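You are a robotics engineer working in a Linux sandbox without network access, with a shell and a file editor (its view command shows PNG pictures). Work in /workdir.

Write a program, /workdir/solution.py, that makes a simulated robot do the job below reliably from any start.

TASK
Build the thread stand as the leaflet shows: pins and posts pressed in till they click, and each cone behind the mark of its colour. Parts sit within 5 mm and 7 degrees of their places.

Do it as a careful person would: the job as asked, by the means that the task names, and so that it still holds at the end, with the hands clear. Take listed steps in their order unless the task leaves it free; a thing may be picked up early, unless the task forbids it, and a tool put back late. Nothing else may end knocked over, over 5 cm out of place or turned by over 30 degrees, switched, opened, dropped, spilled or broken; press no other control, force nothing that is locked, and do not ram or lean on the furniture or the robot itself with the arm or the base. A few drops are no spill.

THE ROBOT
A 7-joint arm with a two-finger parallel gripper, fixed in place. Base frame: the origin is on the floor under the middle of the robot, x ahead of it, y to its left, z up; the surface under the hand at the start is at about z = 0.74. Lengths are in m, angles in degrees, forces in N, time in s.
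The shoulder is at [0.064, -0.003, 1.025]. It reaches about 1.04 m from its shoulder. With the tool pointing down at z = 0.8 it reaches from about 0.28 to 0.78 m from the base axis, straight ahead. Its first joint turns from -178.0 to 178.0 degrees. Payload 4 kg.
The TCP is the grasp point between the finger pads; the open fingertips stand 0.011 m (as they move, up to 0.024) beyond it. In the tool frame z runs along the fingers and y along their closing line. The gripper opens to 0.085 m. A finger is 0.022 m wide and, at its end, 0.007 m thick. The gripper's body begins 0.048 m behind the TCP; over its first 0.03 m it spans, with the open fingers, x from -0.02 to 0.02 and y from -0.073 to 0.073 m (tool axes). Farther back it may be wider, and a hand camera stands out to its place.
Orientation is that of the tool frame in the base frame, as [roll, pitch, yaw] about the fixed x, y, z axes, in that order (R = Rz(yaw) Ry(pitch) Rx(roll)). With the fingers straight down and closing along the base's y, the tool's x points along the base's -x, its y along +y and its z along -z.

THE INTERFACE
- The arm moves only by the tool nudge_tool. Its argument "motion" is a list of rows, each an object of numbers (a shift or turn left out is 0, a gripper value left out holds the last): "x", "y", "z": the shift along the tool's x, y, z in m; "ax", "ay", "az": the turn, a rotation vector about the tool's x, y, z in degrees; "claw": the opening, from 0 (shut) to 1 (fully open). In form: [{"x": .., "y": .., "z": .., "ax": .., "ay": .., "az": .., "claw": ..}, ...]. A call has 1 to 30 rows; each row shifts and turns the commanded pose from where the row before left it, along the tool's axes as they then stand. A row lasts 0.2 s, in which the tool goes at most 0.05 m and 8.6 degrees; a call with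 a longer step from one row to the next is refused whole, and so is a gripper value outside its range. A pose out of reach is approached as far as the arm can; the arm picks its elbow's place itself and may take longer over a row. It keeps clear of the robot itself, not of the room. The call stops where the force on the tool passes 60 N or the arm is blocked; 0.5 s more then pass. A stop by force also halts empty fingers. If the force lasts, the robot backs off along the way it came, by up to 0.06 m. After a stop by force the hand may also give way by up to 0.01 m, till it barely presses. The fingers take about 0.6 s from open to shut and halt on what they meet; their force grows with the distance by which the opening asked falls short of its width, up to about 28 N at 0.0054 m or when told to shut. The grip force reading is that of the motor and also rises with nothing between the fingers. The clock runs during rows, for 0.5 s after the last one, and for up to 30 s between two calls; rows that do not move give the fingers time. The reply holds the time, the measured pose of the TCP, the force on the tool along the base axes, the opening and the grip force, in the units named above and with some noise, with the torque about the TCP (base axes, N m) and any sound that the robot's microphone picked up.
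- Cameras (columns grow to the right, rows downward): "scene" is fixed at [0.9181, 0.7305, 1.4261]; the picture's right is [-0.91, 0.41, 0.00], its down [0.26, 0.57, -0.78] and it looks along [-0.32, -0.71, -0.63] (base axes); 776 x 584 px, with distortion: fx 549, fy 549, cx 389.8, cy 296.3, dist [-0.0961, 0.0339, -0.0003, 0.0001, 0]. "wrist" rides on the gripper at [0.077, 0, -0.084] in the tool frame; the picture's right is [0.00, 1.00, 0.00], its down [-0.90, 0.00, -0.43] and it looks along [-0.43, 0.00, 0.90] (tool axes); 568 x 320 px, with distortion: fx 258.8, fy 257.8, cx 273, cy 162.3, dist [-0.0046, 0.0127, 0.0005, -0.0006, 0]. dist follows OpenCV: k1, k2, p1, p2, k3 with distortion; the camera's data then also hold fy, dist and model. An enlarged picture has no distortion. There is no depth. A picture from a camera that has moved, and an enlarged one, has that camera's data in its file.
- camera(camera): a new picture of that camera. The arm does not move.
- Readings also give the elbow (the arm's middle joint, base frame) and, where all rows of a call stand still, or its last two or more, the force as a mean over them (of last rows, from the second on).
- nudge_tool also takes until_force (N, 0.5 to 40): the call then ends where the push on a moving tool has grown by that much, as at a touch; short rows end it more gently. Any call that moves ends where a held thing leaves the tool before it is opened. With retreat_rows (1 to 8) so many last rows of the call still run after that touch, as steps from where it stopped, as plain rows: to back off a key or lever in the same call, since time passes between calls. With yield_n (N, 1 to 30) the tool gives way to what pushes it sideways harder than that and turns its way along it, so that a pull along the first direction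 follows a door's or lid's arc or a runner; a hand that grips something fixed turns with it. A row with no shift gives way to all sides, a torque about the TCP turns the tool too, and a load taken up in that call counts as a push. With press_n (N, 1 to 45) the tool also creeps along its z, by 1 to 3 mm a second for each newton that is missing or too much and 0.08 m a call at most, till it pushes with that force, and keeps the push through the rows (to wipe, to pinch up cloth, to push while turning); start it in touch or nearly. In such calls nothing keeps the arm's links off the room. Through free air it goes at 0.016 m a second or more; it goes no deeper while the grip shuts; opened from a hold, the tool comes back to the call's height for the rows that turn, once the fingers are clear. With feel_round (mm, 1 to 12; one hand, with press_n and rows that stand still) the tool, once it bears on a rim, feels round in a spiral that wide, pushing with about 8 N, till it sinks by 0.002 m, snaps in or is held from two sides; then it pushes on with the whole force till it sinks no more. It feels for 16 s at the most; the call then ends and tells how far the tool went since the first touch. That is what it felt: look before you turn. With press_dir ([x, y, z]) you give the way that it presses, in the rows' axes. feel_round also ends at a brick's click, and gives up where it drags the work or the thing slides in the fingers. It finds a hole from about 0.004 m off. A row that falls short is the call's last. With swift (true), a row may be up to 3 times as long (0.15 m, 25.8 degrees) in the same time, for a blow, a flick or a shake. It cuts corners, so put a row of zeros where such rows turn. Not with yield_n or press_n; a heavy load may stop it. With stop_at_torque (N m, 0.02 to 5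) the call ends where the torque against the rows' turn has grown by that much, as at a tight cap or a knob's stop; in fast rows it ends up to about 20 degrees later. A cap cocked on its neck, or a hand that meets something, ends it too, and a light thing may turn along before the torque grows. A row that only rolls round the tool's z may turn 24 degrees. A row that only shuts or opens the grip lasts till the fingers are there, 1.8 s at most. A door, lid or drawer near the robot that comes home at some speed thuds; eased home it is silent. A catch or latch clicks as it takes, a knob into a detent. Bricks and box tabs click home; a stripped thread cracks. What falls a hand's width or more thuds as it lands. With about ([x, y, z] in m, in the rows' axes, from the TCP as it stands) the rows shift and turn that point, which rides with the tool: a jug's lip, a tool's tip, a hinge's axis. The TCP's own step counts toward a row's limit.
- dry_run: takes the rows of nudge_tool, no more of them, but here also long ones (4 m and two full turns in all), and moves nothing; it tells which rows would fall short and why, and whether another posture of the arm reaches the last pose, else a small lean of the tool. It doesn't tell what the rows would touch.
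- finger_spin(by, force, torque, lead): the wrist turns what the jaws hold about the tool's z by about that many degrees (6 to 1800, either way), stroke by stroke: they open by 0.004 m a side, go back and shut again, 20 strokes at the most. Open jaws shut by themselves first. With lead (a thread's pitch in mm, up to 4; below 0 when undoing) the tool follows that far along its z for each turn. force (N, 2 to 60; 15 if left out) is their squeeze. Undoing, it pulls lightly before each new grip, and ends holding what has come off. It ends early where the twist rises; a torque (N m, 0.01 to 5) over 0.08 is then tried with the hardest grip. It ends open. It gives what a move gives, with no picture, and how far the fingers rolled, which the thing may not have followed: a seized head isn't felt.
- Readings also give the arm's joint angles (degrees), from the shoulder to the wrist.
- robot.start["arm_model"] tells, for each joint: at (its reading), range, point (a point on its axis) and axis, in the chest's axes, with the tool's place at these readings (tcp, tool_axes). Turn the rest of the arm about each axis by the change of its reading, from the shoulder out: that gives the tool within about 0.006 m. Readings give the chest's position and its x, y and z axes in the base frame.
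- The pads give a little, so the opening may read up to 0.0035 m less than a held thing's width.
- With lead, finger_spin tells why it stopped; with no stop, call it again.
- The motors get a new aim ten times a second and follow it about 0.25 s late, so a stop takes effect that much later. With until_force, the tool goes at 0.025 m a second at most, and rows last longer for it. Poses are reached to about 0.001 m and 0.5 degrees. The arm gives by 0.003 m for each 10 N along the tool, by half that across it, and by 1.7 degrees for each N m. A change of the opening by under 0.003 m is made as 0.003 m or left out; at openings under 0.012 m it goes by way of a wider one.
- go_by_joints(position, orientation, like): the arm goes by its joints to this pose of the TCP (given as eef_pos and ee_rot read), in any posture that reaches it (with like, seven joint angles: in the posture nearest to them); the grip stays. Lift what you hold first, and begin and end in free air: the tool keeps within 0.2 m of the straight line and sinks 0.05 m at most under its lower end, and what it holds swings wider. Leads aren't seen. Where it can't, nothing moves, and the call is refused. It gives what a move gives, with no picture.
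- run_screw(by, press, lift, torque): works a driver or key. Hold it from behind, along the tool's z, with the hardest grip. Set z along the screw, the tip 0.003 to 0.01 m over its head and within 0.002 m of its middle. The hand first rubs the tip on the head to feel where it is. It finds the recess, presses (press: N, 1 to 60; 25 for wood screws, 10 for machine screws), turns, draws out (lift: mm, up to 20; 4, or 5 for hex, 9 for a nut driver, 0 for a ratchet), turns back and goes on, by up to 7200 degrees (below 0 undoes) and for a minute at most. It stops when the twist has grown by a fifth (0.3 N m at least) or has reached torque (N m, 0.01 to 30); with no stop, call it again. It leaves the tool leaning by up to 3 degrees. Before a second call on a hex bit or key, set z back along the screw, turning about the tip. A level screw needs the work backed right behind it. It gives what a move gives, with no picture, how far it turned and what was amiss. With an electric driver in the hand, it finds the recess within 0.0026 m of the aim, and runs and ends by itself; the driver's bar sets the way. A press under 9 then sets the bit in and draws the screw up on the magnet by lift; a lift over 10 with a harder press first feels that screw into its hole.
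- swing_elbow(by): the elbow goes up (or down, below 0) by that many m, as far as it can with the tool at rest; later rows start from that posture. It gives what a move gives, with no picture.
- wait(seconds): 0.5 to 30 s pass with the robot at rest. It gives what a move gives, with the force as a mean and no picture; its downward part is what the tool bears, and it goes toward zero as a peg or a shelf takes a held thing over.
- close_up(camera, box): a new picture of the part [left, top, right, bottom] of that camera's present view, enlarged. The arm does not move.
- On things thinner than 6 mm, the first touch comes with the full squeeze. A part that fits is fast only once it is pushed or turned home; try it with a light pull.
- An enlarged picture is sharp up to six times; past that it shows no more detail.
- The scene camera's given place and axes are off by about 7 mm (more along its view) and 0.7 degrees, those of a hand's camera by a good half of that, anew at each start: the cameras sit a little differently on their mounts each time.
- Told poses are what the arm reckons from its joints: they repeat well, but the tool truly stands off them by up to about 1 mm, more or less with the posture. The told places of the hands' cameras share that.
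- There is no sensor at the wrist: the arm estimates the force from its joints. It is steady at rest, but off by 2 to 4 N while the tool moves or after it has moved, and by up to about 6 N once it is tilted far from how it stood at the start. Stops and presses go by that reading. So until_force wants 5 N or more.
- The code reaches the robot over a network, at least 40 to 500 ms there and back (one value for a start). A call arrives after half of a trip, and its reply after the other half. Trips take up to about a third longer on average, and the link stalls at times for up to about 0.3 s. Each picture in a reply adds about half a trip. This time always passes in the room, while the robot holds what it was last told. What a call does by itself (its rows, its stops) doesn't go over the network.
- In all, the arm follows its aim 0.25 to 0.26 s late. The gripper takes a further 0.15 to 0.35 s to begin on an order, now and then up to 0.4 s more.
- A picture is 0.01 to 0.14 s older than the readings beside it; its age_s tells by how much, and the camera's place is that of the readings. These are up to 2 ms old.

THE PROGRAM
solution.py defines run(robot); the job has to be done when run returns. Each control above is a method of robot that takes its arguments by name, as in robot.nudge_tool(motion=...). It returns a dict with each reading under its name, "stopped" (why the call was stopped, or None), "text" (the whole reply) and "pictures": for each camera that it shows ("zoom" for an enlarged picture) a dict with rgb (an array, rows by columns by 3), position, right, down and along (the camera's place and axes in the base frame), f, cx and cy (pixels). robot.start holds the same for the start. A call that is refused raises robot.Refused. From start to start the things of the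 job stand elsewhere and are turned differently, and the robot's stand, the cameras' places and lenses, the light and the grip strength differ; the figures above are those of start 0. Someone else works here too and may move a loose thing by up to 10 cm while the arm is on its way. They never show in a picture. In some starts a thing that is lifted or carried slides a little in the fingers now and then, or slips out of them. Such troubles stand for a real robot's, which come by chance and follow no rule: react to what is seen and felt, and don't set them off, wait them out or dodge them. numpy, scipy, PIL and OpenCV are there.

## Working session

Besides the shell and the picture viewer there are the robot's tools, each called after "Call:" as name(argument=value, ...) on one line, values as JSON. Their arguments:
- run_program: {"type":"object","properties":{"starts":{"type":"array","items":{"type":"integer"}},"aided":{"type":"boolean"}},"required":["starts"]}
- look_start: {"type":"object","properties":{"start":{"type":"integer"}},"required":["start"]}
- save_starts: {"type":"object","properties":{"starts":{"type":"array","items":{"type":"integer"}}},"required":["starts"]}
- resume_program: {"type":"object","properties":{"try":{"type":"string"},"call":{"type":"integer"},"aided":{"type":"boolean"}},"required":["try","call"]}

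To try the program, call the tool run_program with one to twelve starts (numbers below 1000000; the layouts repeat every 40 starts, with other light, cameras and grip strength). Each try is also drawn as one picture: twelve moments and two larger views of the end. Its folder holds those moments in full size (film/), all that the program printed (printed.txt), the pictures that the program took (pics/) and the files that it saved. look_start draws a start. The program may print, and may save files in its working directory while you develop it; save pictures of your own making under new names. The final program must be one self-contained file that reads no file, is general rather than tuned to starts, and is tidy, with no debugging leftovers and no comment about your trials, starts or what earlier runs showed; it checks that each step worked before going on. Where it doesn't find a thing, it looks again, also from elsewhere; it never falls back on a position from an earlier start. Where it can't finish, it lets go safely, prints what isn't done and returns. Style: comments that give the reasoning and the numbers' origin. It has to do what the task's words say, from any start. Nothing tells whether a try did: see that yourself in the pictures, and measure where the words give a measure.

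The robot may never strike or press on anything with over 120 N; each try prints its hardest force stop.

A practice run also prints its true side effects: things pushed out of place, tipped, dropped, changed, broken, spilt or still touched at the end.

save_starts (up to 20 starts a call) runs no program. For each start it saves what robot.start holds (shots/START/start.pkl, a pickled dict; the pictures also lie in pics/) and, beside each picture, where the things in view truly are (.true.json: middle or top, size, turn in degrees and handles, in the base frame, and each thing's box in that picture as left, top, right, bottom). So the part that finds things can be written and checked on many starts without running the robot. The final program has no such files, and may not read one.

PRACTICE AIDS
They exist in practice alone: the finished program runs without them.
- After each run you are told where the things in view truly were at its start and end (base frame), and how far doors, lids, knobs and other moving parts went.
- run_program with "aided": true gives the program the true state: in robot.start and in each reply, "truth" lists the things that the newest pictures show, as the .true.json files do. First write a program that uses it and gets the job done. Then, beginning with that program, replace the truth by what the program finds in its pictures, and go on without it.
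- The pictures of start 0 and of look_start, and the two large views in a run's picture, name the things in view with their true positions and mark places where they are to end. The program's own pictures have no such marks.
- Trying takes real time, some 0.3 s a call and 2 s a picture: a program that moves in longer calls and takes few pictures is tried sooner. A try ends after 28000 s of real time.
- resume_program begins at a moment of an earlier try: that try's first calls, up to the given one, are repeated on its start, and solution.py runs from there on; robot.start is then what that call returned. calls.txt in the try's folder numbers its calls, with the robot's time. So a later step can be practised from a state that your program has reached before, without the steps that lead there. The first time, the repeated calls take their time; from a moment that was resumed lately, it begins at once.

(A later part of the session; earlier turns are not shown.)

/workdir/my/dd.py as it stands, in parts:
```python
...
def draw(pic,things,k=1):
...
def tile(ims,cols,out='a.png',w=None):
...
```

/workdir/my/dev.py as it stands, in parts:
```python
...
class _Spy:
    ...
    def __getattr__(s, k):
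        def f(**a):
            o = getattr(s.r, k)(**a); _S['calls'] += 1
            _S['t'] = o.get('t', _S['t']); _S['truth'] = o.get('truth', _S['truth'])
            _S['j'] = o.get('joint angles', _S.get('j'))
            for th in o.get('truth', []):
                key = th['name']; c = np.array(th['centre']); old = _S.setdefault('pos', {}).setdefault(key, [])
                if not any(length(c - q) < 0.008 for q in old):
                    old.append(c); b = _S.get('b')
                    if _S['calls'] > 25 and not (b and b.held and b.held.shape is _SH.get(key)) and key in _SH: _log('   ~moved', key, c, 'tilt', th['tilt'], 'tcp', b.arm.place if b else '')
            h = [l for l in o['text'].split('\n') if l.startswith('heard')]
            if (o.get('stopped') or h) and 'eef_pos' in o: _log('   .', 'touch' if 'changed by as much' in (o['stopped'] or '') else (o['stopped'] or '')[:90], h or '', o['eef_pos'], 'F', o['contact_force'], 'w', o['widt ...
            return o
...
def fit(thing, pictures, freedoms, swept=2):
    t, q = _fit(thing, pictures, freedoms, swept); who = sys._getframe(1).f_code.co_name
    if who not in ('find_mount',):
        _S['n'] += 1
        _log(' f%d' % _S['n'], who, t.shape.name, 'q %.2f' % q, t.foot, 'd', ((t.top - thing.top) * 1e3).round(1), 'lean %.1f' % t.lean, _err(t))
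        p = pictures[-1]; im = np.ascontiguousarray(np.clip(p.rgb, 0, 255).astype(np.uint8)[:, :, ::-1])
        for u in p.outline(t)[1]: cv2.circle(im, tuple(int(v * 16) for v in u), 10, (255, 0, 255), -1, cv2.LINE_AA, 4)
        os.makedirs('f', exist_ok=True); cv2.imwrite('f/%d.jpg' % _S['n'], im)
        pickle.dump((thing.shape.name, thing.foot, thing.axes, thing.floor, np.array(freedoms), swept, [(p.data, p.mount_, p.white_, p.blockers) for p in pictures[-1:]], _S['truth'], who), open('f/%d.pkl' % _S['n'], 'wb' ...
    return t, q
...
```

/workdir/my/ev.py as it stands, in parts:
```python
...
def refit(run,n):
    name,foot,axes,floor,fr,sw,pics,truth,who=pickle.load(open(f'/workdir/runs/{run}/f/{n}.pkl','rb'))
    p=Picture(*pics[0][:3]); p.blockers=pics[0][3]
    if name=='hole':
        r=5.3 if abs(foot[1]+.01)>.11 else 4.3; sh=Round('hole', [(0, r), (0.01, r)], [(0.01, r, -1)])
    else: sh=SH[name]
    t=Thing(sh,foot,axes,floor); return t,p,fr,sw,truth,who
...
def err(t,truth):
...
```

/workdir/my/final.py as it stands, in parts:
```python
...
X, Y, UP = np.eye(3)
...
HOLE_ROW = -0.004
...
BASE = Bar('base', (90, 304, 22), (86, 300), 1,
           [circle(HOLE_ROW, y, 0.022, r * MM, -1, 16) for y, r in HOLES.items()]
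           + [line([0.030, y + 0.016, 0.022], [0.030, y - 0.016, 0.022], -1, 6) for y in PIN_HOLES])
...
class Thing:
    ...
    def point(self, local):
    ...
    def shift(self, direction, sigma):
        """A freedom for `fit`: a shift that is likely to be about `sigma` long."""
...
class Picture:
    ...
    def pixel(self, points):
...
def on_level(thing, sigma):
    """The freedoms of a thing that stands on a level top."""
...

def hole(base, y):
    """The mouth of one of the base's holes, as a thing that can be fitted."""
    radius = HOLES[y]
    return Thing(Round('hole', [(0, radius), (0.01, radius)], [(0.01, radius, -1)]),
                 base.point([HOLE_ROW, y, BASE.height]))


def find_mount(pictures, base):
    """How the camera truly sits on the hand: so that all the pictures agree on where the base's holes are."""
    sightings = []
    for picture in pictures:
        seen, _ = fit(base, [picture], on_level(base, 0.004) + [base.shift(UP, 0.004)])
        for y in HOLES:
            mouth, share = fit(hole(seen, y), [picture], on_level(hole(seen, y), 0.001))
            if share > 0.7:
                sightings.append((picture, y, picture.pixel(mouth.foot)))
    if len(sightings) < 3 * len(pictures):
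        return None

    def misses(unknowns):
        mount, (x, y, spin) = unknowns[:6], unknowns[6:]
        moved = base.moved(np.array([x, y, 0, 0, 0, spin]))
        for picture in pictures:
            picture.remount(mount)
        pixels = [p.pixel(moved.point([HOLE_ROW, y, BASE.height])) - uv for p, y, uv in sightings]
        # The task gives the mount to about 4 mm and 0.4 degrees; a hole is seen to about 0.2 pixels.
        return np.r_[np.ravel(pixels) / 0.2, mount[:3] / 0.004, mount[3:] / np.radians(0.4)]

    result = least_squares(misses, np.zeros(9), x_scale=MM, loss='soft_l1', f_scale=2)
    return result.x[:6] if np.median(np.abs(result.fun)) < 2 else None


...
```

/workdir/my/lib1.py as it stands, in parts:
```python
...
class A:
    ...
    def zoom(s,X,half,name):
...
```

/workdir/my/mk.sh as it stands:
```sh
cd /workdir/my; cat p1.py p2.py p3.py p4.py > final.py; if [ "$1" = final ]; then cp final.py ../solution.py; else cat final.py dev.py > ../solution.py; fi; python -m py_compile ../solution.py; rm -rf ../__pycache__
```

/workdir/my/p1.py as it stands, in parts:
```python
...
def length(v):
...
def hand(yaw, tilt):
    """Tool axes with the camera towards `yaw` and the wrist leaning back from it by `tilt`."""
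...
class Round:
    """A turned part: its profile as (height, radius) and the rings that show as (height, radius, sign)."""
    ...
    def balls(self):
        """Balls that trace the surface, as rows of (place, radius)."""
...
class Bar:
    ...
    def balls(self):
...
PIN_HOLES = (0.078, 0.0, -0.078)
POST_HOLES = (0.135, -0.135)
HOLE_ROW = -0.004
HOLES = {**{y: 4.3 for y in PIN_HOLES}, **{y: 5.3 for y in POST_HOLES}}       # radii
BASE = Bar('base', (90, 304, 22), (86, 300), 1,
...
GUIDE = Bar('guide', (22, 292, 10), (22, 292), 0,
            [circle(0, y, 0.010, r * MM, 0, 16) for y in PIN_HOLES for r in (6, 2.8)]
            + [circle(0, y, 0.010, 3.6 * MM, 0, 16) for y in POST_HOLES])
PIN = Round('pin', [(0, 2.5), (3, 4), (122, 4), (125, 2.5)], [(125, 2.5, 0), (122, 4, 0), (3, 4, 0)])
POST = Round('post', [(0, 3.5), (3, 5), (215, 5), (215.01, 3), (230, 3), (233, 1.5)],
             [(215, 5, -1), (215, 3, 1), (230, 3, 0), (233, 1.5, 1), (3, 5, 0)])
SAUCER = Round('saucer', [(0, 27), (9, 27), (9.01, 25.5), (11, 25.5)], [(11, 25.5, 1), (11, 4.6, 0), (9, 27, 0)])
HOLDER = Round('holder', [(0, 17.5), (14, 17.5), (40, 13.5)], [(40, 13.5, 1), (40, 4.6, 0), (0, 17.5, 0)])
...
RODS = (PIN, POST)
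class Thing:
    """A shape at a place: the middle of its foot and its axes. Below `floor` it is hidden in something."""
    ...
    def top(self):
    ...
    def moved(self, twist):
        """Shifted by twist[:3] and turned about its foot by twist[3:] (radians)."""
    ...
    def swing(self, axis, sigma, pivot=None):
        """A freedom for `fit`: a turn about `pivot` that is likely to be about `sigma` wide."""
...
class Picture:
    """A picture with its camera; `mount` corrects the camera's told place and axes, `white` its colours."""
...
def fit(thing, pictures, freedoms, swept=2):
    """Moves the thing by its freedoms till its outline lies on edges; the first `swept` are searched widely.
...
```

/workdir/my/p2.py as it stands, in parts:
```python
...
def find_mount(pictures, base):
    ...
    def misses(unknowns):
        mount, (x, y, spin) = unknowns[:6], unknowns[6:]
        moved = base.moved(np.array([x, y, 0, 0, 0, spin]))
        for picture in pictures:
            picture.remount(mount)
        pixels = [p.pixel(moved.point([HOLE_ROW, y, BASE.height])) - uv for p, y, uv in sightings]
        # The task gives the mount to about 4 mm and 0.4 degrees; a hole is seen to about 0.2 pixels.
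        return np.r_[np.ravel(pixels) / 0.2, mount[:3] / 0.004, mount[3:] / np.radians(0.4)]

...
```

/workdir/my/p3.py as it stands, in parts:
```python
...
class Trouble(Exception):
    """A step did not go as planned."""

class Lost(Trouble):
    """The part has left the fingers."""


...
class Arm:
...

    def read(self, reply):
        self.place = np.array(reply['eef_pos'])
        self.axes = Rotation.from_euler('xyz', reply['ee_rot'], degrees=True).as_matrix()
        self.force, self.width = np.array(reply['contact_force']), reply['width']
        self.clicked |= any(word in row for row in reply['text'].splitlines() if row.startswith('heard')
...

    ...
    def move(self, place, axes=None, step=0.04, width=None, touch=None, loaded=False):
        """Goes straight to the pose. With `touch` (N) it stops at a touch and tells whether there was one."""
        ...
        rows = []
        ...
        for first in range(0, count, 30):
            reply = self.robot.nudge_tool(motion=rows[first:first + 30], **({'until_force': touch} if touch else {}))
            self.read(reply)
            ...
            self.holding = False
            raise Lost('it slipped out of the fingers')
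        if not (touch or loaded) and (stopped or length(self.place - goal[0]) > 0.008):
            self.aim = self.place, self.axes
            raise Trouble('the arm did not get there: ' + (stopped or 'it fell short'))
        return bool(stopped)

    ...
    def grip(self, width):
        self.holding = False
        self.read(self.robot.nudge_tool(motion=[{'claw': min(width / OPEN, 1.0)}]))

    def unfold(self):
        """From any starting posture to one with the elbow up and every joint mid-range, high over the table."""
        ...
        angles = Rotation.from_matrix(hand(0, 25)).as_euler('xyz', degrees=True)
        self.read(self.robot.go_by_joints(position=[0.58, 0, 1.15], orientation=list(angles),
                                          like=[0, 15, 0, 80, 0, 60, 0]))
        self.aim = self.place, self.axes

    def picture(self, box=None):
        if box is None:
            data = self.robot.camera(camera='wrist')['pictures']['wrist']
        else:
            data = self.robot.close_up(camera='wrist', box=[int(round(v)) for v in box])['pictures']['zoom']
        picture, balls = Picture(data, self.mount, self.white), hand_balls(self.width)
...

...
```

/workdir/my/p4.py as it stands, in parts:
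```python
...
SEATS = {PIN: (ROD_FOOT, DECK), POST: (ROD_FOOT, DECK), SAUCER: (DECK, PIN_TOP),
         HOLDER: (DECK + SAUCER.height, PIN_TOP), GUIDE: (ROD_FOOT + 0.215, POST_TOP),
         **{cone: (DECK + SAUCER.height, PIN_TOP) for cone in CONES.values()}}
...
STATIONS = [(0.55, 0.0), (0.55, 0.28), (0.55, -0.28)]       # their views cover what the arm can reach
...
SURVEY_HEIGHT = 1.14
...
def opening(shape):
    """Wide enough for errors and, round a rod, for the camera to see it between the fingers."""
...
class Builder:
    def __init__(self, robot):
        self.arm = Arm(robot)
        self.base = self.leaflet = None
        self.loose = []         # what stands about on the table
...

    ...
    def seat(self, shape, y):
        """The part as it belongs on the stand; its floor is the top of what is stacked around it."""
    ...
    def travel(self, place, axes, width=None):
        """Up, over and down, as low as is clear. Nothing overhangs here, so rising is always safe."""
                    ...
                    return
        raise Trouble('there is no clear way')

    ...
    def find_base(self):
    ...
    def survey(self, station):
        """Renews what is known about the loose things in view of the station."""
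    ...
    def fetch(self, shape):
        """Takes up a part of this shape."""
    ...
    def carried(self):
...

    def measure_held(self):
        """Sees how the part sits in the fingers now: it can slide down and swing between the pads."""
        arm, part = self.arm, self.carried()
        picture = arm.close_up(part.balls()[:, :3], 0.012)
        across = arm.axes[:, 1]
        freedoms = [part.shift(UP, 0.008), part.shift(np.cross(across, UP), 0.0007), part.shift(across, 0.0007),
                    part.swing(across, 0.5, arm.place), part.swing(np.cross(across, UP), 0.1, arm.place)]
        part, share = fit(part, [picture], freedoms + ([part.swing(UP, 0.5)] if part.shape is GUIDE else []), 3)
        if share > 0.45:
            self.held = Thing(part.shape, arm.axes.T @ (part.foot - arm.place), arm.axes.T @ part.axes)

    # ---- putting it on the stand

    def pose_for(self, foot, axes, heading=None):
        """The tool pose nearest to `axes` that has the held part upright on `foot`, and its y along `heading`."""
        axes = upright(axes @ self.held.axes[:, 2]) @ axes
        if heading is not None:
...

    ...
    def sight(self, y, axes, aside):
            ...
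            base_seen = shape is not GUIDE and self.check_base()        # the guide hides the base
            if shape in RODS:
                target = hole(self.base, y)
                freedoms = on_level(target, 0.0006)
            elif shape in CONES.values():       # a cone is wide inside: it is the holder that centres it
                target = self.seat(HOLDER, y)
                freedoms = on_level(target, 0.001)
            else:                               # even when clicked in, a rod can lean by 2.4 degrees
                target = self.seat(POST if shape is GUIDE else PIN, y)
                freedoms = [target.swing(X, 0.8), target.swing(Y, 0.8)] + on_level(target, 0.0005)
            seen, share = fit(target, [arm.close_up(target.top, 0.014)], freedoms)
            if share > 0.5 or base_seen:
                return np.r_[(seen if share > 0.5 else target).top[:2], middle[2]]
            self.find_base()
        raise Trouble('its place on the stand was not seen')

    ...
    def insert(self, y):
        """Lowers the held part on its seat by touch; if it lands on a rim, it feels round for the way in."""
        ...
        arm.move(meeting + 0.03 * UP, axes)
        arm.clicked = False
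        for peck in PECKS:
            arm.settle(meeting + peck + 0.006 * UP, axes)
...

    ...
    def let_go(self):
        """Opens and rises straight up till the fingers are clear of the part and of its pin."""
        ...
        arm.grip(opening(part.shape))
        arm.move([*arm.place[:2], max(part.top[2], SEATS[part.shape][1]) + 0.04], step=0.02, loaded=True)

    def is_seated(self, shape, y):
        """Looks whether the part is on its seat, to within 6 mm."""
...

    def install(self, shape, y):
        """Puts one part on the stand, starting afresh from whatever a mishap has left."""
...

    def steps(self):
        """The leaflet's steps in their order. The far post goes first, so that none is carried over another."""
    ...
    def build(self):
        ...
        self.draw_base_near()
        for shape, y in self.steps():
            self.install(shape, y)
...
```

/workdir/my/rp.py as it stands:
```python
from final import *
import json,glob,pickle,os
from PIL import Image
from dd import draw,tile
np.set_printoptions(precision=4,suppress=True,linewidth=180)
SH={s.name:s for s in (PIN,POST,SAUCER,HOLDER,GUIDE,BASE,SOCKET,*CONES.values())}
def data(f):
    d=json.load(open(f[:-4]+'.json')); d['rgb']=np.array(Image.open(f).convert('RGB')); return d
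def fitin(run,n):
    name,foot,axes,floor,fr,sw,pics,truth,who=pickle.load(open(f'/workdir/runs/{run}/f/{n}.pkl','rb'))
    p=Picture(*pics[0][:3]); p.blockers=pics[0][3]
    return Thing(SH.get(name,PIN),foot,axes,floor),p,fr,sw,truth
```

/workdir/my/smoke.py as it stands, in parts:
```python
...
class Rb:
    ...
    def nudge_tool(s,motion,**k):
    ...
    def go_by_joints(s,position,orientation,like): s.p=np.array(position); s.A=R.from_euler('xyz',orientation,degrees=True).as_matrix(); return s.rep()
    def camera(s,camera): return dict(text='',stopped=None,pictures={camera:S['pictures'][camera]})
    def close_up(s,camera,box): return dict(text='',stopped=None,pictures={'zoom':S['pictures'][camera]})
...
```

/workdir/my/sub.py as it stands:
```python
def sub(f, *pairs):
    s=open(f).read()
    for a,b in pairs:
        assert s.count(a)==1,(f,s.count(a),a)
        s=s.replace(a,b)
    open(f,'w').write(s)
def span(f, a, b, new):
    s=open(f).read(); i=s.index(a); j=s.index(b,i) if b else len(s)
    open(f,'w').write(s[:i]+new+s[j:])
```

```bash
cd /workdir/my; python - <<'E'
from ev import *
ims=[]
for run in sorted(glob.glob('/workdir/runs/018_*')):
    run=os.path.basename(run)
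    for l in open(f'/workdir/runs/{run}/log.txt'):
        m=re.search(r' f(\d+) (sight hole|measure_held post)',l)
        if not m: continue
        t,p,fr,sw,truth,who=refit(run,int(m[1])); s,q=fit(t,[p],fr,sw)
        if who=='sight':
            out=[]
            for dr in (-.2,0,.1,.2,.3,.4,.6):
                r=t.shape.r[0]*1e3+dr; t2=Thing(Round('hole', [(0, r), (0.01, r)], [(0.01, r, -1)]),t.foot); out.append(round(float(fit(t2,[p],fr,sw)[1]),2))
            print(run,m[1],t.shape.r[0],out)
            if len(ims)<2: ims.append(draw(p,[s]))
        else:
            print(run,m[1],q,err(s,truth)); 
            if abs(err(s,truth)[2])>3 or run.endswith('111'): ims.append(draw(p,[s]))
tile(ims,3,w=1600)
E
```

```text
018_start101 28 0.0043 [0.62, 0.53, 1.0, 1.0, 0.97, 0.47, 0.38]
018_start101 34 0.0043 [0.53, 0.53, 1.0, 1.0, 0.97, 0.47, 0.38]
018_start101 40 0.0043 [0.56, 0.5, 1.0, 1.0, 0.94, 0.53, 0.31]
018_start101 92 0.0053 [0.53, 0.69, 1.0, 1.0, 0.81, 0.53, 0.41]
018_start101 93 0.5647058823529412 [ -0.5644   0.4364 -12.6974]
018_start101 98 0.0053 [0.72, 0.56, 1.0, 1.0, 1.0, 0.59, 0.41]
018_start101 99 0.6352941176470588 [-0.0092 -0.0827  0.2583]
018_start102 26 0.0043 [0.47, 0.56, 1.0, 1.0, 0.94, 0.47, 0.34]
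018_start102 32 0.0043 [0.53, 0.53, 1.0, 1.0, 0.94, 0.53, 0.38]
018_start102 38 0.0043 [0.47, 0.69, 1.0, 1.0, 0.81, 0.53, 0.38]
018_start102 89 0.0053 [0.38, 0.78, 1.0, 1.0, 0.75, 0.53, 0.31]
018_start102 90 0.6395348837209303 [-1.1309 -0.2881 -0.599 ]
018_start102 95 0.0053 [0.53, 0.53, 0.97, 1.0, 1.0, 0.53, 0.44]
018_start102 96 0.6647398843930635 [ -1.349   -0.2185 -13.4499]
018_start109 27 0.0043 [0.56, 0.66, 1.0, 0.97, 0.94, 0.53, 0.41]
018_start109 33 0.0043 [0.62, 0.69, 0.97, 0.97, 0.91, 0.47, 0.38]
018_start109 39 0.0043 [0.69, 0.56, 1.0, 0.97, 0.94, 0.53, 0.34]
018_start109 90 0.0053 [0.59, 0.69, 0.91, 0.94, 0.84, 0.56, 0.28]
018_start109 91 0.7543859649122807 [-0.713   0.4421 -0.1418]
018_start109 96 0.0053 [0.88, 0.56, 0.97, 0.94, 0.94, 0.66, 0.41]
018_start109 97 0.672514619883041 [-1.3414 -0.0992 -0.2675]
018_start111 27 0.0043 [0.44, 0.53, 1.0, 1.0, 0.94, 0.56, 0.38]
018_start111 33 0.0043 [0.5, 0.53, 1.0, 1.0, 0.91, 0.53, 0.41]
018_start111 39 0.0043 [0.59, 0.56, 1.0, 1.0, 0.94, 0.53, 0.34]
018_start111 90 0.0053 [0.53, 0.66, 1.0, 1.0, 0.72, 0.56, 0.31]
018_start111 91 0.7341040462427746 [ 0.17   -0.4471 -0.1262]
018_start111 96 0.0053 [0.62, 0.56, 1.0, 1.0, 0.97, 0.5, 0.44]
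018_start111 97 0.7093023255813954 [-0.0358 -0.6799  0.5106]
```

View /workdir/my/a.png

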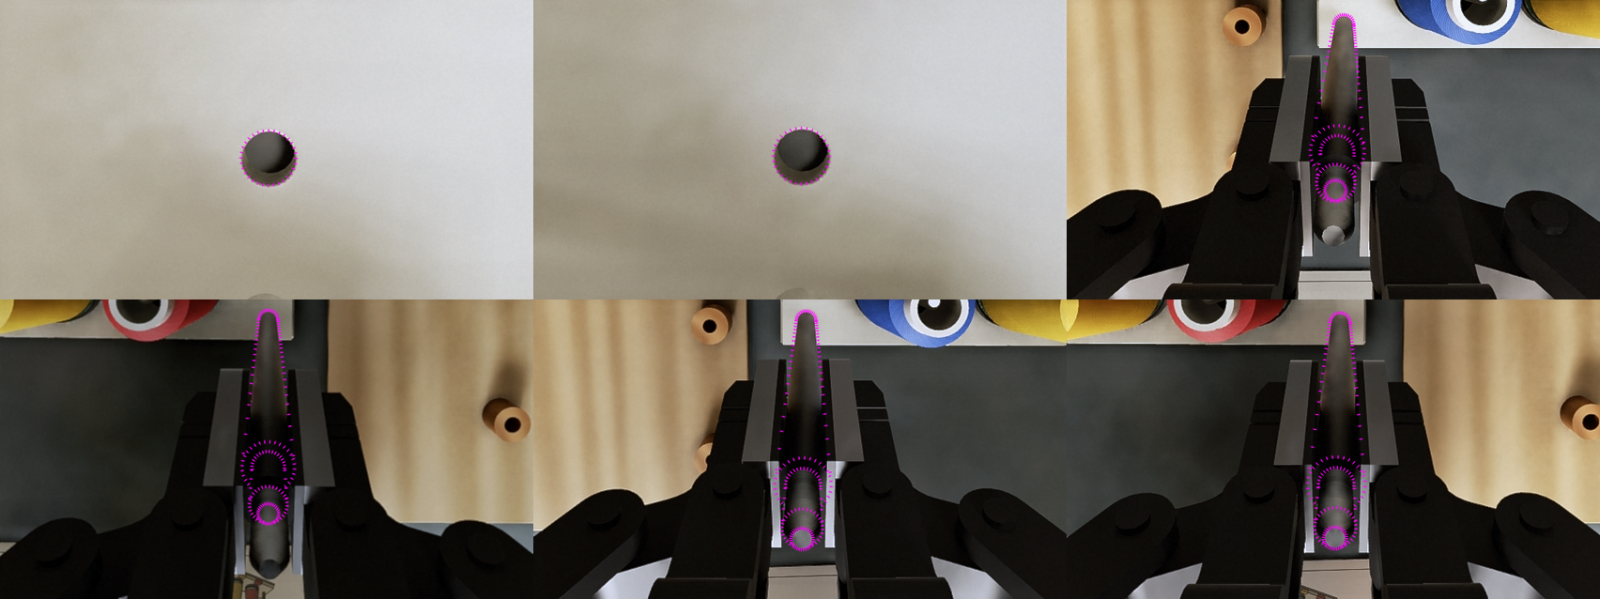

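```bash
cd /workdir/my; grep -a -A14 "fetch yellow" ../runs/018_start101/log.txt | head -16 | cut -c1-200; python - <<'E'
from sub import *
sub('p1.py',("HOLES = {**{y: 4.3 for y in PIN_HOLES}, **{y: 5.3 for y in POST_HOLES}}","HOLES = {**{y: 4.5 for y in PIN_HOLES}, **{y: 5.5 for y in POST_HOLES}}"))
sub('ev.py',("r=5.3 if abs(foot[1]+.01)>.11 else 4.3","r=5.5 if abs(foot[1]+.01)>.11 else 4.5"))
E
sh mk.sh; python - <<'E'
from ev import *
for run in sorted(glob.glob('/workdir/runs/018_*')):
    run=os.path.basename(run)
    for l in open(f'/workdir/runs/{run}/log.txt'):
        m=re.search(r' f(\d+) (measure_held p)',l)
        if not m: continue
        t,p,fr,sw,truth,who=refit(run,int(m[1])); s,q=fit(t,[p],fr,sw)
        f2=fr.copy(); f2[0]/=12; s2,q2=fit(t,[p],f2,sw)
        # pretend that it has slid 10 / 17 mm
        o=[]
        for dz in (.006,.012,.017):
            t3=t.moved(np.r_[0,0,dz,0,0,0]); s3,q3=fit(t3,[p],f2,sw); s4,q4=fit(t3,[p],fr,sw); o+=['| %.2f %.2f %5.1f'%(q3,q4,err(s4,truth)[2])]
        print(run,m[1],t.shape.name,'%.2f %5.1f  stay %.2f %5.1f'%(q,err(s,truth)[2],q2,err(s2,truth)[2]),*o)
for run in ('018_start103','018_start110'):
    fs=sorted(glob.glob(f'/workdir/runs/{run}/pics/*zoom.png'))[1:6]
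    base,p,*_=fitin(run,2); P=[Picture(data(f)) for f in fs]
    print(find_mount(P,base)); print([[round(float(fit(hole(s,y),[pic],on_level(hole(s,y),0.001))[1]),2) for y in HOLES] for pic in P for s in [fit(base,[pic],on_level(base,.004))[0]]])
E
```

```text
  400 c278 fetch yellow cone yaw 30 w 0.0422 cpu 0.2
  402 c279    . stopped in row 6: the held thing left the tool; the commanded pose is now the measured one  [0.5906, 0.2208, 0.9156] F [0.4, -1.3, 0.3] w 0.0
  402 c279 !! insert it slipped out of the fingers [0.5906 0.2208 0.9156] [24.4, 28.5, 0.6, 100.6, 5.7, 26.2, -11.0]
  408 c283 survey (0.55, 0.28) gui(661,-366) soc(690,-306) pos(690,-306) soc(590,-306) pos(590,-306) soc(660,186) soc(750,187) soc(570,186) yel(579,300) blu(750,327) cpu 0.4
  411 c285  f79 measure_loose yellow cone q 0.97 [0.5767 0.2998 0.7482] d [-2.4  0.3  0.2] lean 0.1 err [-0.3 -0.1  0.2] tilt 0
  419 c289 fetch yellow cone yaw 30 w 0.0422 cpu 0.2
  422 c291  f80 check_base base q 0.96 [ 0.6893 -0.0102  0.74  ] d [0.4 0.1 0. ] lean 0.0 err [ 0.3 -0.2  0. ] tilt 0
  422 c292  f81 sight holder q 0.80 [ 0.6849 -0.0106  0.773 ] d [-0.3 -0.4  0. ] lean 0.0 err [-0.1 -0.6  0. ] tilt 0
  422 c293  f82 measure_held yellow cone q 0.98 [ 0.6468 -0.0029  0.9079] d [0.5 0.3 0.1] lean 0.0 err [ 0.7  0.  -0.1] tilt 0
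  435 c299    . touch  [0.6805, -0.0102, 0.8654] F [1.5, 0.3, 1.8] w 0.0422
  435 c299 insert 0.0 yaw -10 err [0.2 0.5 0.4] tilt 0 cpu 0.2
  440 c303  f83 is_seated yellow cone q 0.98 [ 0.6841 -0.0108  0.7734] d [-1.2 -0.6  0.4] lean 0.0 err [0.1 0.2 0.4] tilt 0
  440 c303 install yellow cone 0.0 [-1.9, 31.4, -0.9, 91.4, 0.0, 32.0, 1.5] cpu 1.2
  443 c305  f84 measure_loose blue cone q 0.97 [0.7505 0.3263 0.7477] d [ 0.3 -0.2 -0.3] lean 0.2 err [ 0.4 -0.6 -0.3] tilt 0
  451 c309 fetch blue cone yaw 30 w 0.0429 cpu 0.2
  455 c311  f85 check_base base q 0.93 [ 0.6895 -0.0102  0.74  ] d [0.2 0.  0. ] lean 0.0 err [ 0.5 -0.2  0. ] tilt 0
018_start101 29 pin 0.79   0.2  stay 0.78  -0.1 | 0.71 0.79   0.3 | 0.37 0.79   0.3 | 0.45 0.50   5.9
018_start101 35 pin 0.81   1.0  stay 0.81   1.3 | 0.50 0.80   1.0 | 0.40 0.81   1.1 | 0.44 0.48   6.8
018_start101 41 pin 0.88   0.5  stay 0.85   0.2 | 0.73 0.88   0.6 | 0.45 0.88   0.6 | 0.44 0.50   6.3
018_start101 93 post 0.56 -12.7  stay 0.68   0.1 | 0.48 0.57 -12.4 | 0.45 0.57 -12.0 | 0.42 0.52  -6.2
018_start101 99 post 0.64   0.3  stay 0.64   0.1 | 0.45 0.62   0.3 | 0.46 0.63   0.5 | 0.47 0.62   0.6
018_start102 27 pin 0.82  -0.5  stay 0.82  -0.3 | 0.58 0.81  -0.4 | 0.66 0.58   4.7 | 0.67 0.69  17.3
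018_start102 33 pin 0.82  -0.2  stay 0.80  -0.6 | 0.57 0.83  -0.1 | 0.65 0.56   4.9 | 0.69 0.57   2.1
018_start102 39 pin 0.84   0.6  stay 0.84   0.2 | 0.60 0.85   0.6 | 0.63 0.60   5.9 | 0.68 0.61  12.2
018_start102 90 post 0.64  -0.6  stay 0.64  -0.5 | 0.55 0.53  -8.2 | 0.56 0.51  -8.6 | 0.49 0.65  -0.4
018_start102 96 post 0.66 -13.4  stay 0.62   0.3 | 0.56 0.62   0.5 | 0.60 0.62   0.5 | 0.54 0.65   0.7
018_start109 28 pin 0.81  -0.0  stay 0.79  -0.3 | 0.66 0.80   0.0 | 0.49 0.82   0.1 | 0.53 0.72  20.1
018_start109 34 pin 0.81   0.4  stay 0.81   0.1 | 0.58 0.81   0.4 | 0.51 0.81   0.5 | 0.64 0.73  20.7
018_start109 40 pin 0.83   0.4  stay 0.82  -0.1 | 0.69 0.84   0.5 | 0.45 0.84   0.6 | 0.55 0.59   6.1
018_start109 91 post 0.75  -0.1  stay 0.74   0.1 | 0.56 0.75  -0.1 | 0.56 0.74   0.0 | 0.47 0.74   0.1
018_start109 97 post 0.67  -0.3  stay 0.68  -0.4 | 0.56 0.67  -0.2 | 0.51 0.68  -0.1 | 0.49 0.68  -0.0
018_start111 28 pin 0.85  -0.3  stay 0.85  -0.4 | 0.49 0.85  -0.3 | 0.48 0.85  -0.2 | 0.47 0.55   5.1
018_start111 34 pin 0.85   0.0  stay 0.83  -0.2 | 0.52 0.85   0.1 | 0.48 0.85   0.2 | 0.51 0.54   5.9
018_start111 40 pin 0.82  -0.4  stay 0.82   0.0 | 0.53 0.82  -0.3 | 0.45 0.63  -1.3 | 0.58 0.59  -2.8
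018_start111 91 post 0.73  -0.1  stay 0.73   0.2 | 0.52 0.73  -0.1 | 0.41 0.61  -9.0 | 0.45 0.73   0.1
018_start111 97 post 0.71   0.5  stay 0.71   0.6 | 0.44 0.70   0.6 | 0.39 0.71   0.6 | 0.41 0.72   0.7
None
[[0.5, 0.69, 0.5, 0.44, 0.47], [0.5, 0.47, 0.0, 0.53, 0.0], [0.44, 0.5, 0.09, 0.53, 0.12], [0.44, 0.47, 0.53, 0.41, 0.53], [0.41, 0.56, 0.53, 0.12, 0.5]]
None
[[0.44, 0.59, 0.53, 0.44, 0.53], [0.09, 0.53, 0.56, 0.06, 0.47], [0.53, 0.53, 0.22, 0.56, 0.09], [0.5, 0.47, 0.5, 0.47, 0.56], [0.56, 0.53, 0.53, 0.44, 0.53]]
```

```bash
cd /workdir/my; grep -a " install " ../runs/018_start101/log.txt | cut -c1-100 | awk 'NR%3==0'; python - <<'E'
from sub import *
span('p2.py',"def hole(base, y):","    if len(sightings) <",'''def find_hole(picture, base, y):
    """The middle of the mouth of one of the base's holes; None if it isn't seen."""
    radius = HOLES[y]
    mouth = Thing(Round('hole', [(0, radius), (0.01, radius)], [(0.01, radius, -1)]),
                  base.point([HOLE_ROW, y, BASE.height]))
    sight = mouth.foot - picture.eye
    # Blur and glare change the hole's apparent size, so it may slide along the line of sight in the fit.
    seen, share = fit(mouth, [picture], on_level(mouth, 0.001) + [mouth.shift(sight, 0.1)])
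    ray = seen.foot - picture.eye
    return picture.eye + ray * sight[2] / ray[2] if share > 0.65 else None


def find_mount(pictures, base):
    """How the camera truly sits on the hand: so that all the pictures agree on where the base's holes are."""
    sightings = []
    for picture in pictures:
        seen, _ = fit(base, [picture], on_level(base, 0.004) + [base.shift(UP, 0.005)], swept=4)
        mouths = {y: find_hole(picture, seen, y) for y in HOLES}
        sightings += [(picture, y, picture.pixel(mouth)) for y, mouth in mouths.items() if mouth is not None]
''')
sub('dev.py',("if who not in ('find_mount',):","if who != 'find_mount' and sys._getframe(2).f_code.co_name not in ('find_mount', '<dictcomp>'):"))
E
sh mk.sh; python - <<'E'
from ev import *
import final
for run in sorted(glob.glob('/workdir/runs/018_*')):
    run=os.path.basename(run)
    fs=sorted(glob.glob(f'/workdir/runs/{run}/pics/*zoom.png'))[1:6]
    base,p,*_=fitin(run,2); P=[Picture(data(f)) for f in fs]
    m=find_mount(P,base); b,q=fit(base,P,on_level(base,.003))
    res=[(find_hole(p,b,y),b.point([HOLE_ROW,y,.022])) for p in P for y in HOLES]
    print(run,m,b.foot,q,sum(a is not None for a,_ in res),np.round(np.std([a-c for a,c in res if a is not None],0)*1e3,2))
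E
```

```text
  160 c123 install pin -0.078 [-20.3, 34.4, -15.8, 89.8, 9.9, 32.2, 1.5] cpu 0.5
  257 c186 install saucer -0.078 [-21.6, 34.7, -17.8, 89.7, 11.6, 32.4, 0.6] cpu 0.5
  355 c251 install holder -0.078 [-16.4, 33.8, -9.5, 89.8, 2.8, 32.3, 7.4] cpu 0.5
  470 c323 install blue cone 0.078 [10.6, 32.0, 3.9, 90.3, 3.0, 33.0, -9.9] cpu 0.5
  584 c405 install guide 0.0 [-2.6, 24.8, -1.6, 75.4, -0.1, 55.1, 1.1] cpu 0.6
018_start101 [ 0.001   0.0021  0.0037 -0.0057  0.0072 -0.0056] [ 0.7506 -0.0103  0.74  ] 0.8526543878656555 25 [0.06 0.1  0.  ]
018_start102 [-0.0006 -0.0046  0.0085  0.0073 -0.006  -0.003 ] [ 0.7493 -0.0103  0.74  ] 0.7361563517915309 25 [0.08 0.07 0.  ]
018_start103 [-0.0039  0.0016 -0.0071 -0.004   0.0124  0.0066] [ 0.7502 -0.0089  0.74  ] 0.6576381365113759 25 [0.09 0.17 0.  ]
018_start109 [-0.0004  0.0024  0.007   0.0012 -0.0001  0.0042] [ 0.7493 -0.0101  0.74  ] 0.8353196099674973 25 [0.08 0.1  0.  ]
018_start110 [ 0.001   0.0051 -0.0064 -0.0011  0.0003 -0.0061] [ 0.7483 -0.0104  0.74  ] 0.7453954496208017 25 [0.04 0.1  0.  ]
018_start111 [ 0.0005 -0.0021 -0.     -0.0043  0.0071  0.    ] [ 0.7503 -0.0107  0.74  ] 0.8223185265438786 25 [0.11 0.1  0.  ]
```

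```bash
cd /workdir/my; python - <<'E'
from sub import *
sub('p2.py',("""        # The task gives the mount to about 4 mm and 0.4 degrees; a hole is seen to about 0.2 pixels.
        return np.r_[np.ravel(pixels) / 0.2, mount[:3] / 0.004, mount[3:] / np.radians(0.4)]""",
"""        # The task gives the mount to about 4 mm, more along the view, and 0.4 degrees; holes show to 0.2 pixels.
        return np.r_[np.ravel(pixels) / 0.2, mount[:3] / [0.004, 0.004, 0.007], mount[3:] / np.radians(0.4)]"""))
sub('p3.py',("""        self.read(self.robot.go_by_joints(position=[0.58, 0, 1.15], orientation=list(angles),
                                          like=[0, 15, 0, 80, 0, 60, 0]))
""","""        self.read(self.call('go_by_joints', position=[0.58, 0, 1.15], orientation=list(angles),
                            like=[0, 15, 0, 80, 0, 60, 0]))
"""),
("""    def read(self, reply):""","""    def call(self, control, **arguments):
        try:
            return getattr(self.robot, control)(**arguments)
        except self.robot.Refused as refusal:
            raise Trouble(f'{control} was refused: {refusal}') from None

    def read(self, reply):"""),
("reply = self.robot.nudge_tool(motion=rows","reply = self.call('nudge_tool', motion=rows"),
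("self.read(self.robot.nudge_tool(motion=[{","self.read(self.call('nudge_tool', motion=[{"),
("self.robot.camera(camera='wrist')","self.call('camera', camera='wrist')"),
("self.robot.close_up(camera='wrist', box","self.call('close_up', camera='wrist', box"),
("""class Lost(Trouble):
    \"\"\"The part has left the fingers.\"\"\"
""","""class Stuck(Trouble):
    \"\"\"The arm did not get where it was sent.\"\"\"
"""),
("raise Lost(","raise Trouble("),
("raise Trouble('the arm did not get there: '","raise Stuck('the arm did not get there: '"),
)
span('p4.py',"    def measure_held(self):","    # ---- putting it",'''    def measure_held(self):
        """Sees how the part sits in the fingers now. Dark parts show poorly there, so a slide must be clear."""
        arm, part = self.arm, self.carried()
        picture = arm.close_up(part.balls()[:, :3], 0.012)
        across = arm.axes[:, 1]
        ahead = np.cross(across, UP)
        play = [part.shift(ahead, 0.0007), part.shift(across, 0.0007), part.swing(across, 0.5, arm.place),
                part.swing(ahead, 0.1, arm.place), part.swing(UP, 0.5 if part.shape is GUIDE else 0.01)]
        stayed, share = fit(part, [picture], [part.shift(UP, 0.0007)] + play, swept=3)
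        slid = part.moved(part.shift(UP, -0.01))
        slid, slid_share = fit(slid, [picture], [part.shift(UP, 0.006)] + play, swept=3)
        part, share = (slid, slid_share) if slid_share > share + 0.07 else (stayed, share)
        if share > 0.45:
            self.held = Thing(part.shape, arm.axes.T @ (part.foot - arm.place), arm.axes.T @ part.axes)

''')
span('p4.py',"            if shape in RODS:\n                target = hole(","        raise Trouble('its place on",'''            if shape in RODS:
                nominal = self.base.point([HOLE_ROW, y, BASE.height])
                seen = find_hole(arm.close_up(nominal, 0.014), self.base, y)
            else:
                # A cone is wide inside, so it is the holder that centres it. Rods lean even when clicked in.
                target = self.seat({SAUCER: PIN, HOLDER: PIN, GUIDE: POST}.get(shape, HOLDER), y)
                leans = [target.swing(X, 0.8), target.swing(Y, 0.8)] if target.shape in RODS else []
                nominal = target.top
                target, share = fit(target, [arm.close_up(nominal, 0.014)], leans + on_level(target, 0.0007))
                seen = target.top if share > 0.5 else None
            if seen is not None or base_seen:
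                return np.r_[(nominal if seen is None else seen)[:2], middle[2]]
            self.find_base()
''')
span('p4.py',"    def install(self","    def steps(self",'''    def take_stock(self, shape, y):
        """After a mishap: looks around the place of it, and tells whether the part has ended on its seat."""
        arm = self.arm
        place = arm.place
        if length((place - self.seat(shape, y).foot)[:2]) < 0.06 and self.is_seated(shape, y):
            if shape not in RODS or arm.clicked:
                return True
            self.loose.append(self.seat(shape, y))      # not clicked in, so it is taken up again
        self.survey(min(STATIONS, key=lambda s: length(s - place[:2])))
        return False

    def install(self, shape, y):
        """Puts one part on the stand, starting afresh from whatever a mishap has left."""
        arm = self.arm
        arm.clicked = False
        for attempt in range(8):
            try:
                if self.held is None:
                    if attempt and self.take_stock(shape, y):
                        return
                    self.fetch(shape)
                self.insert(y)
                self.let_go()
                if self.is_seated(shape, y):
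                    return
                raise Trouble('it is not on its seat')
            except Trouble as trouble:
                print(f'{shape.name}: {trouble}')
                self.back_off(shape)
                if isinstance(trouble, Stuck) and self.held is None:
                    arm.unfold()
        raise Trouble(f'the {shape.name} could not be put in place')

    def back_off(self, shape):
        """Rises out of whatever the hand was at; empty fingers open first."""
        arm = self.arm
        try:
            if not arm.holding:
                self.held = None
                arm.grip(max(opening(shape), arm.width))
            arm.move([*arm.place[:2], arm.place[2] + 0.04], step=0.02, loaded=True)
        except Trouble:
            self.held = None

    def give_up(self):
        """Puts a held part back where it came from and takes the hand clear."""
        arm = self.arm
        if self.held:
            place, axes = self.origin
            self.travel(place + 0.05 * UP, axes)
            arm.move(place - 0.003 * UP, step=0.007, touch=6)
            self.let_go()
        arm.move([*arm.place[:2], SURVEY_HEIGHT], loaded=True)

''')
span('p4.py',"        for shape, y in self.steps():",None,'''        self.to_do = self.steps()
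        while self.to_do:
            self.install(*self.to_do[0])
            self.built.append(self.to_do.pop(0))
        self.travel([*STATIONS[0], SURVEY_HEIGHT], hand(0, 25))


def run(robot):
    builder = Builder(robot)
    try:
        builder.build()
        print('The thread stand is built.')
    except Trouble as trouble:
        left = 'everything' if builder.to_do is None else ', '.join(shape.name for shape, _ in builder.to_do)
        print(f'Stopped, because {trouble}. Not in place: {left or "nothing"}.')
        try:
            builder.give_up()
        except Trouble as trouble:
            print(f'The hand stays where it is, because {trouble}.')
''')
sub('p4.py',("self.base = self.leaflet = None","self.base = self.leaflet = self.marks = self.to_do = None"),
("max(part.top[2], SEATS[part.shape][1]) + 0.04]","max(part.top[2], SEATS[part.shape][1]) + 0.04]"),
("""        arm.clicked = False
        for peck""","""        for peck"""))
sub('dev.py',("if _S['calls'] > 25 and not","if _S['calls'] > 25 and (key != 'thread stand base' or _S['calls'] > 37) and not"))
E
sh mk.sh; python smoke.py
```

```text
Stopped, because the base was not found. Not in place: everything.
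```

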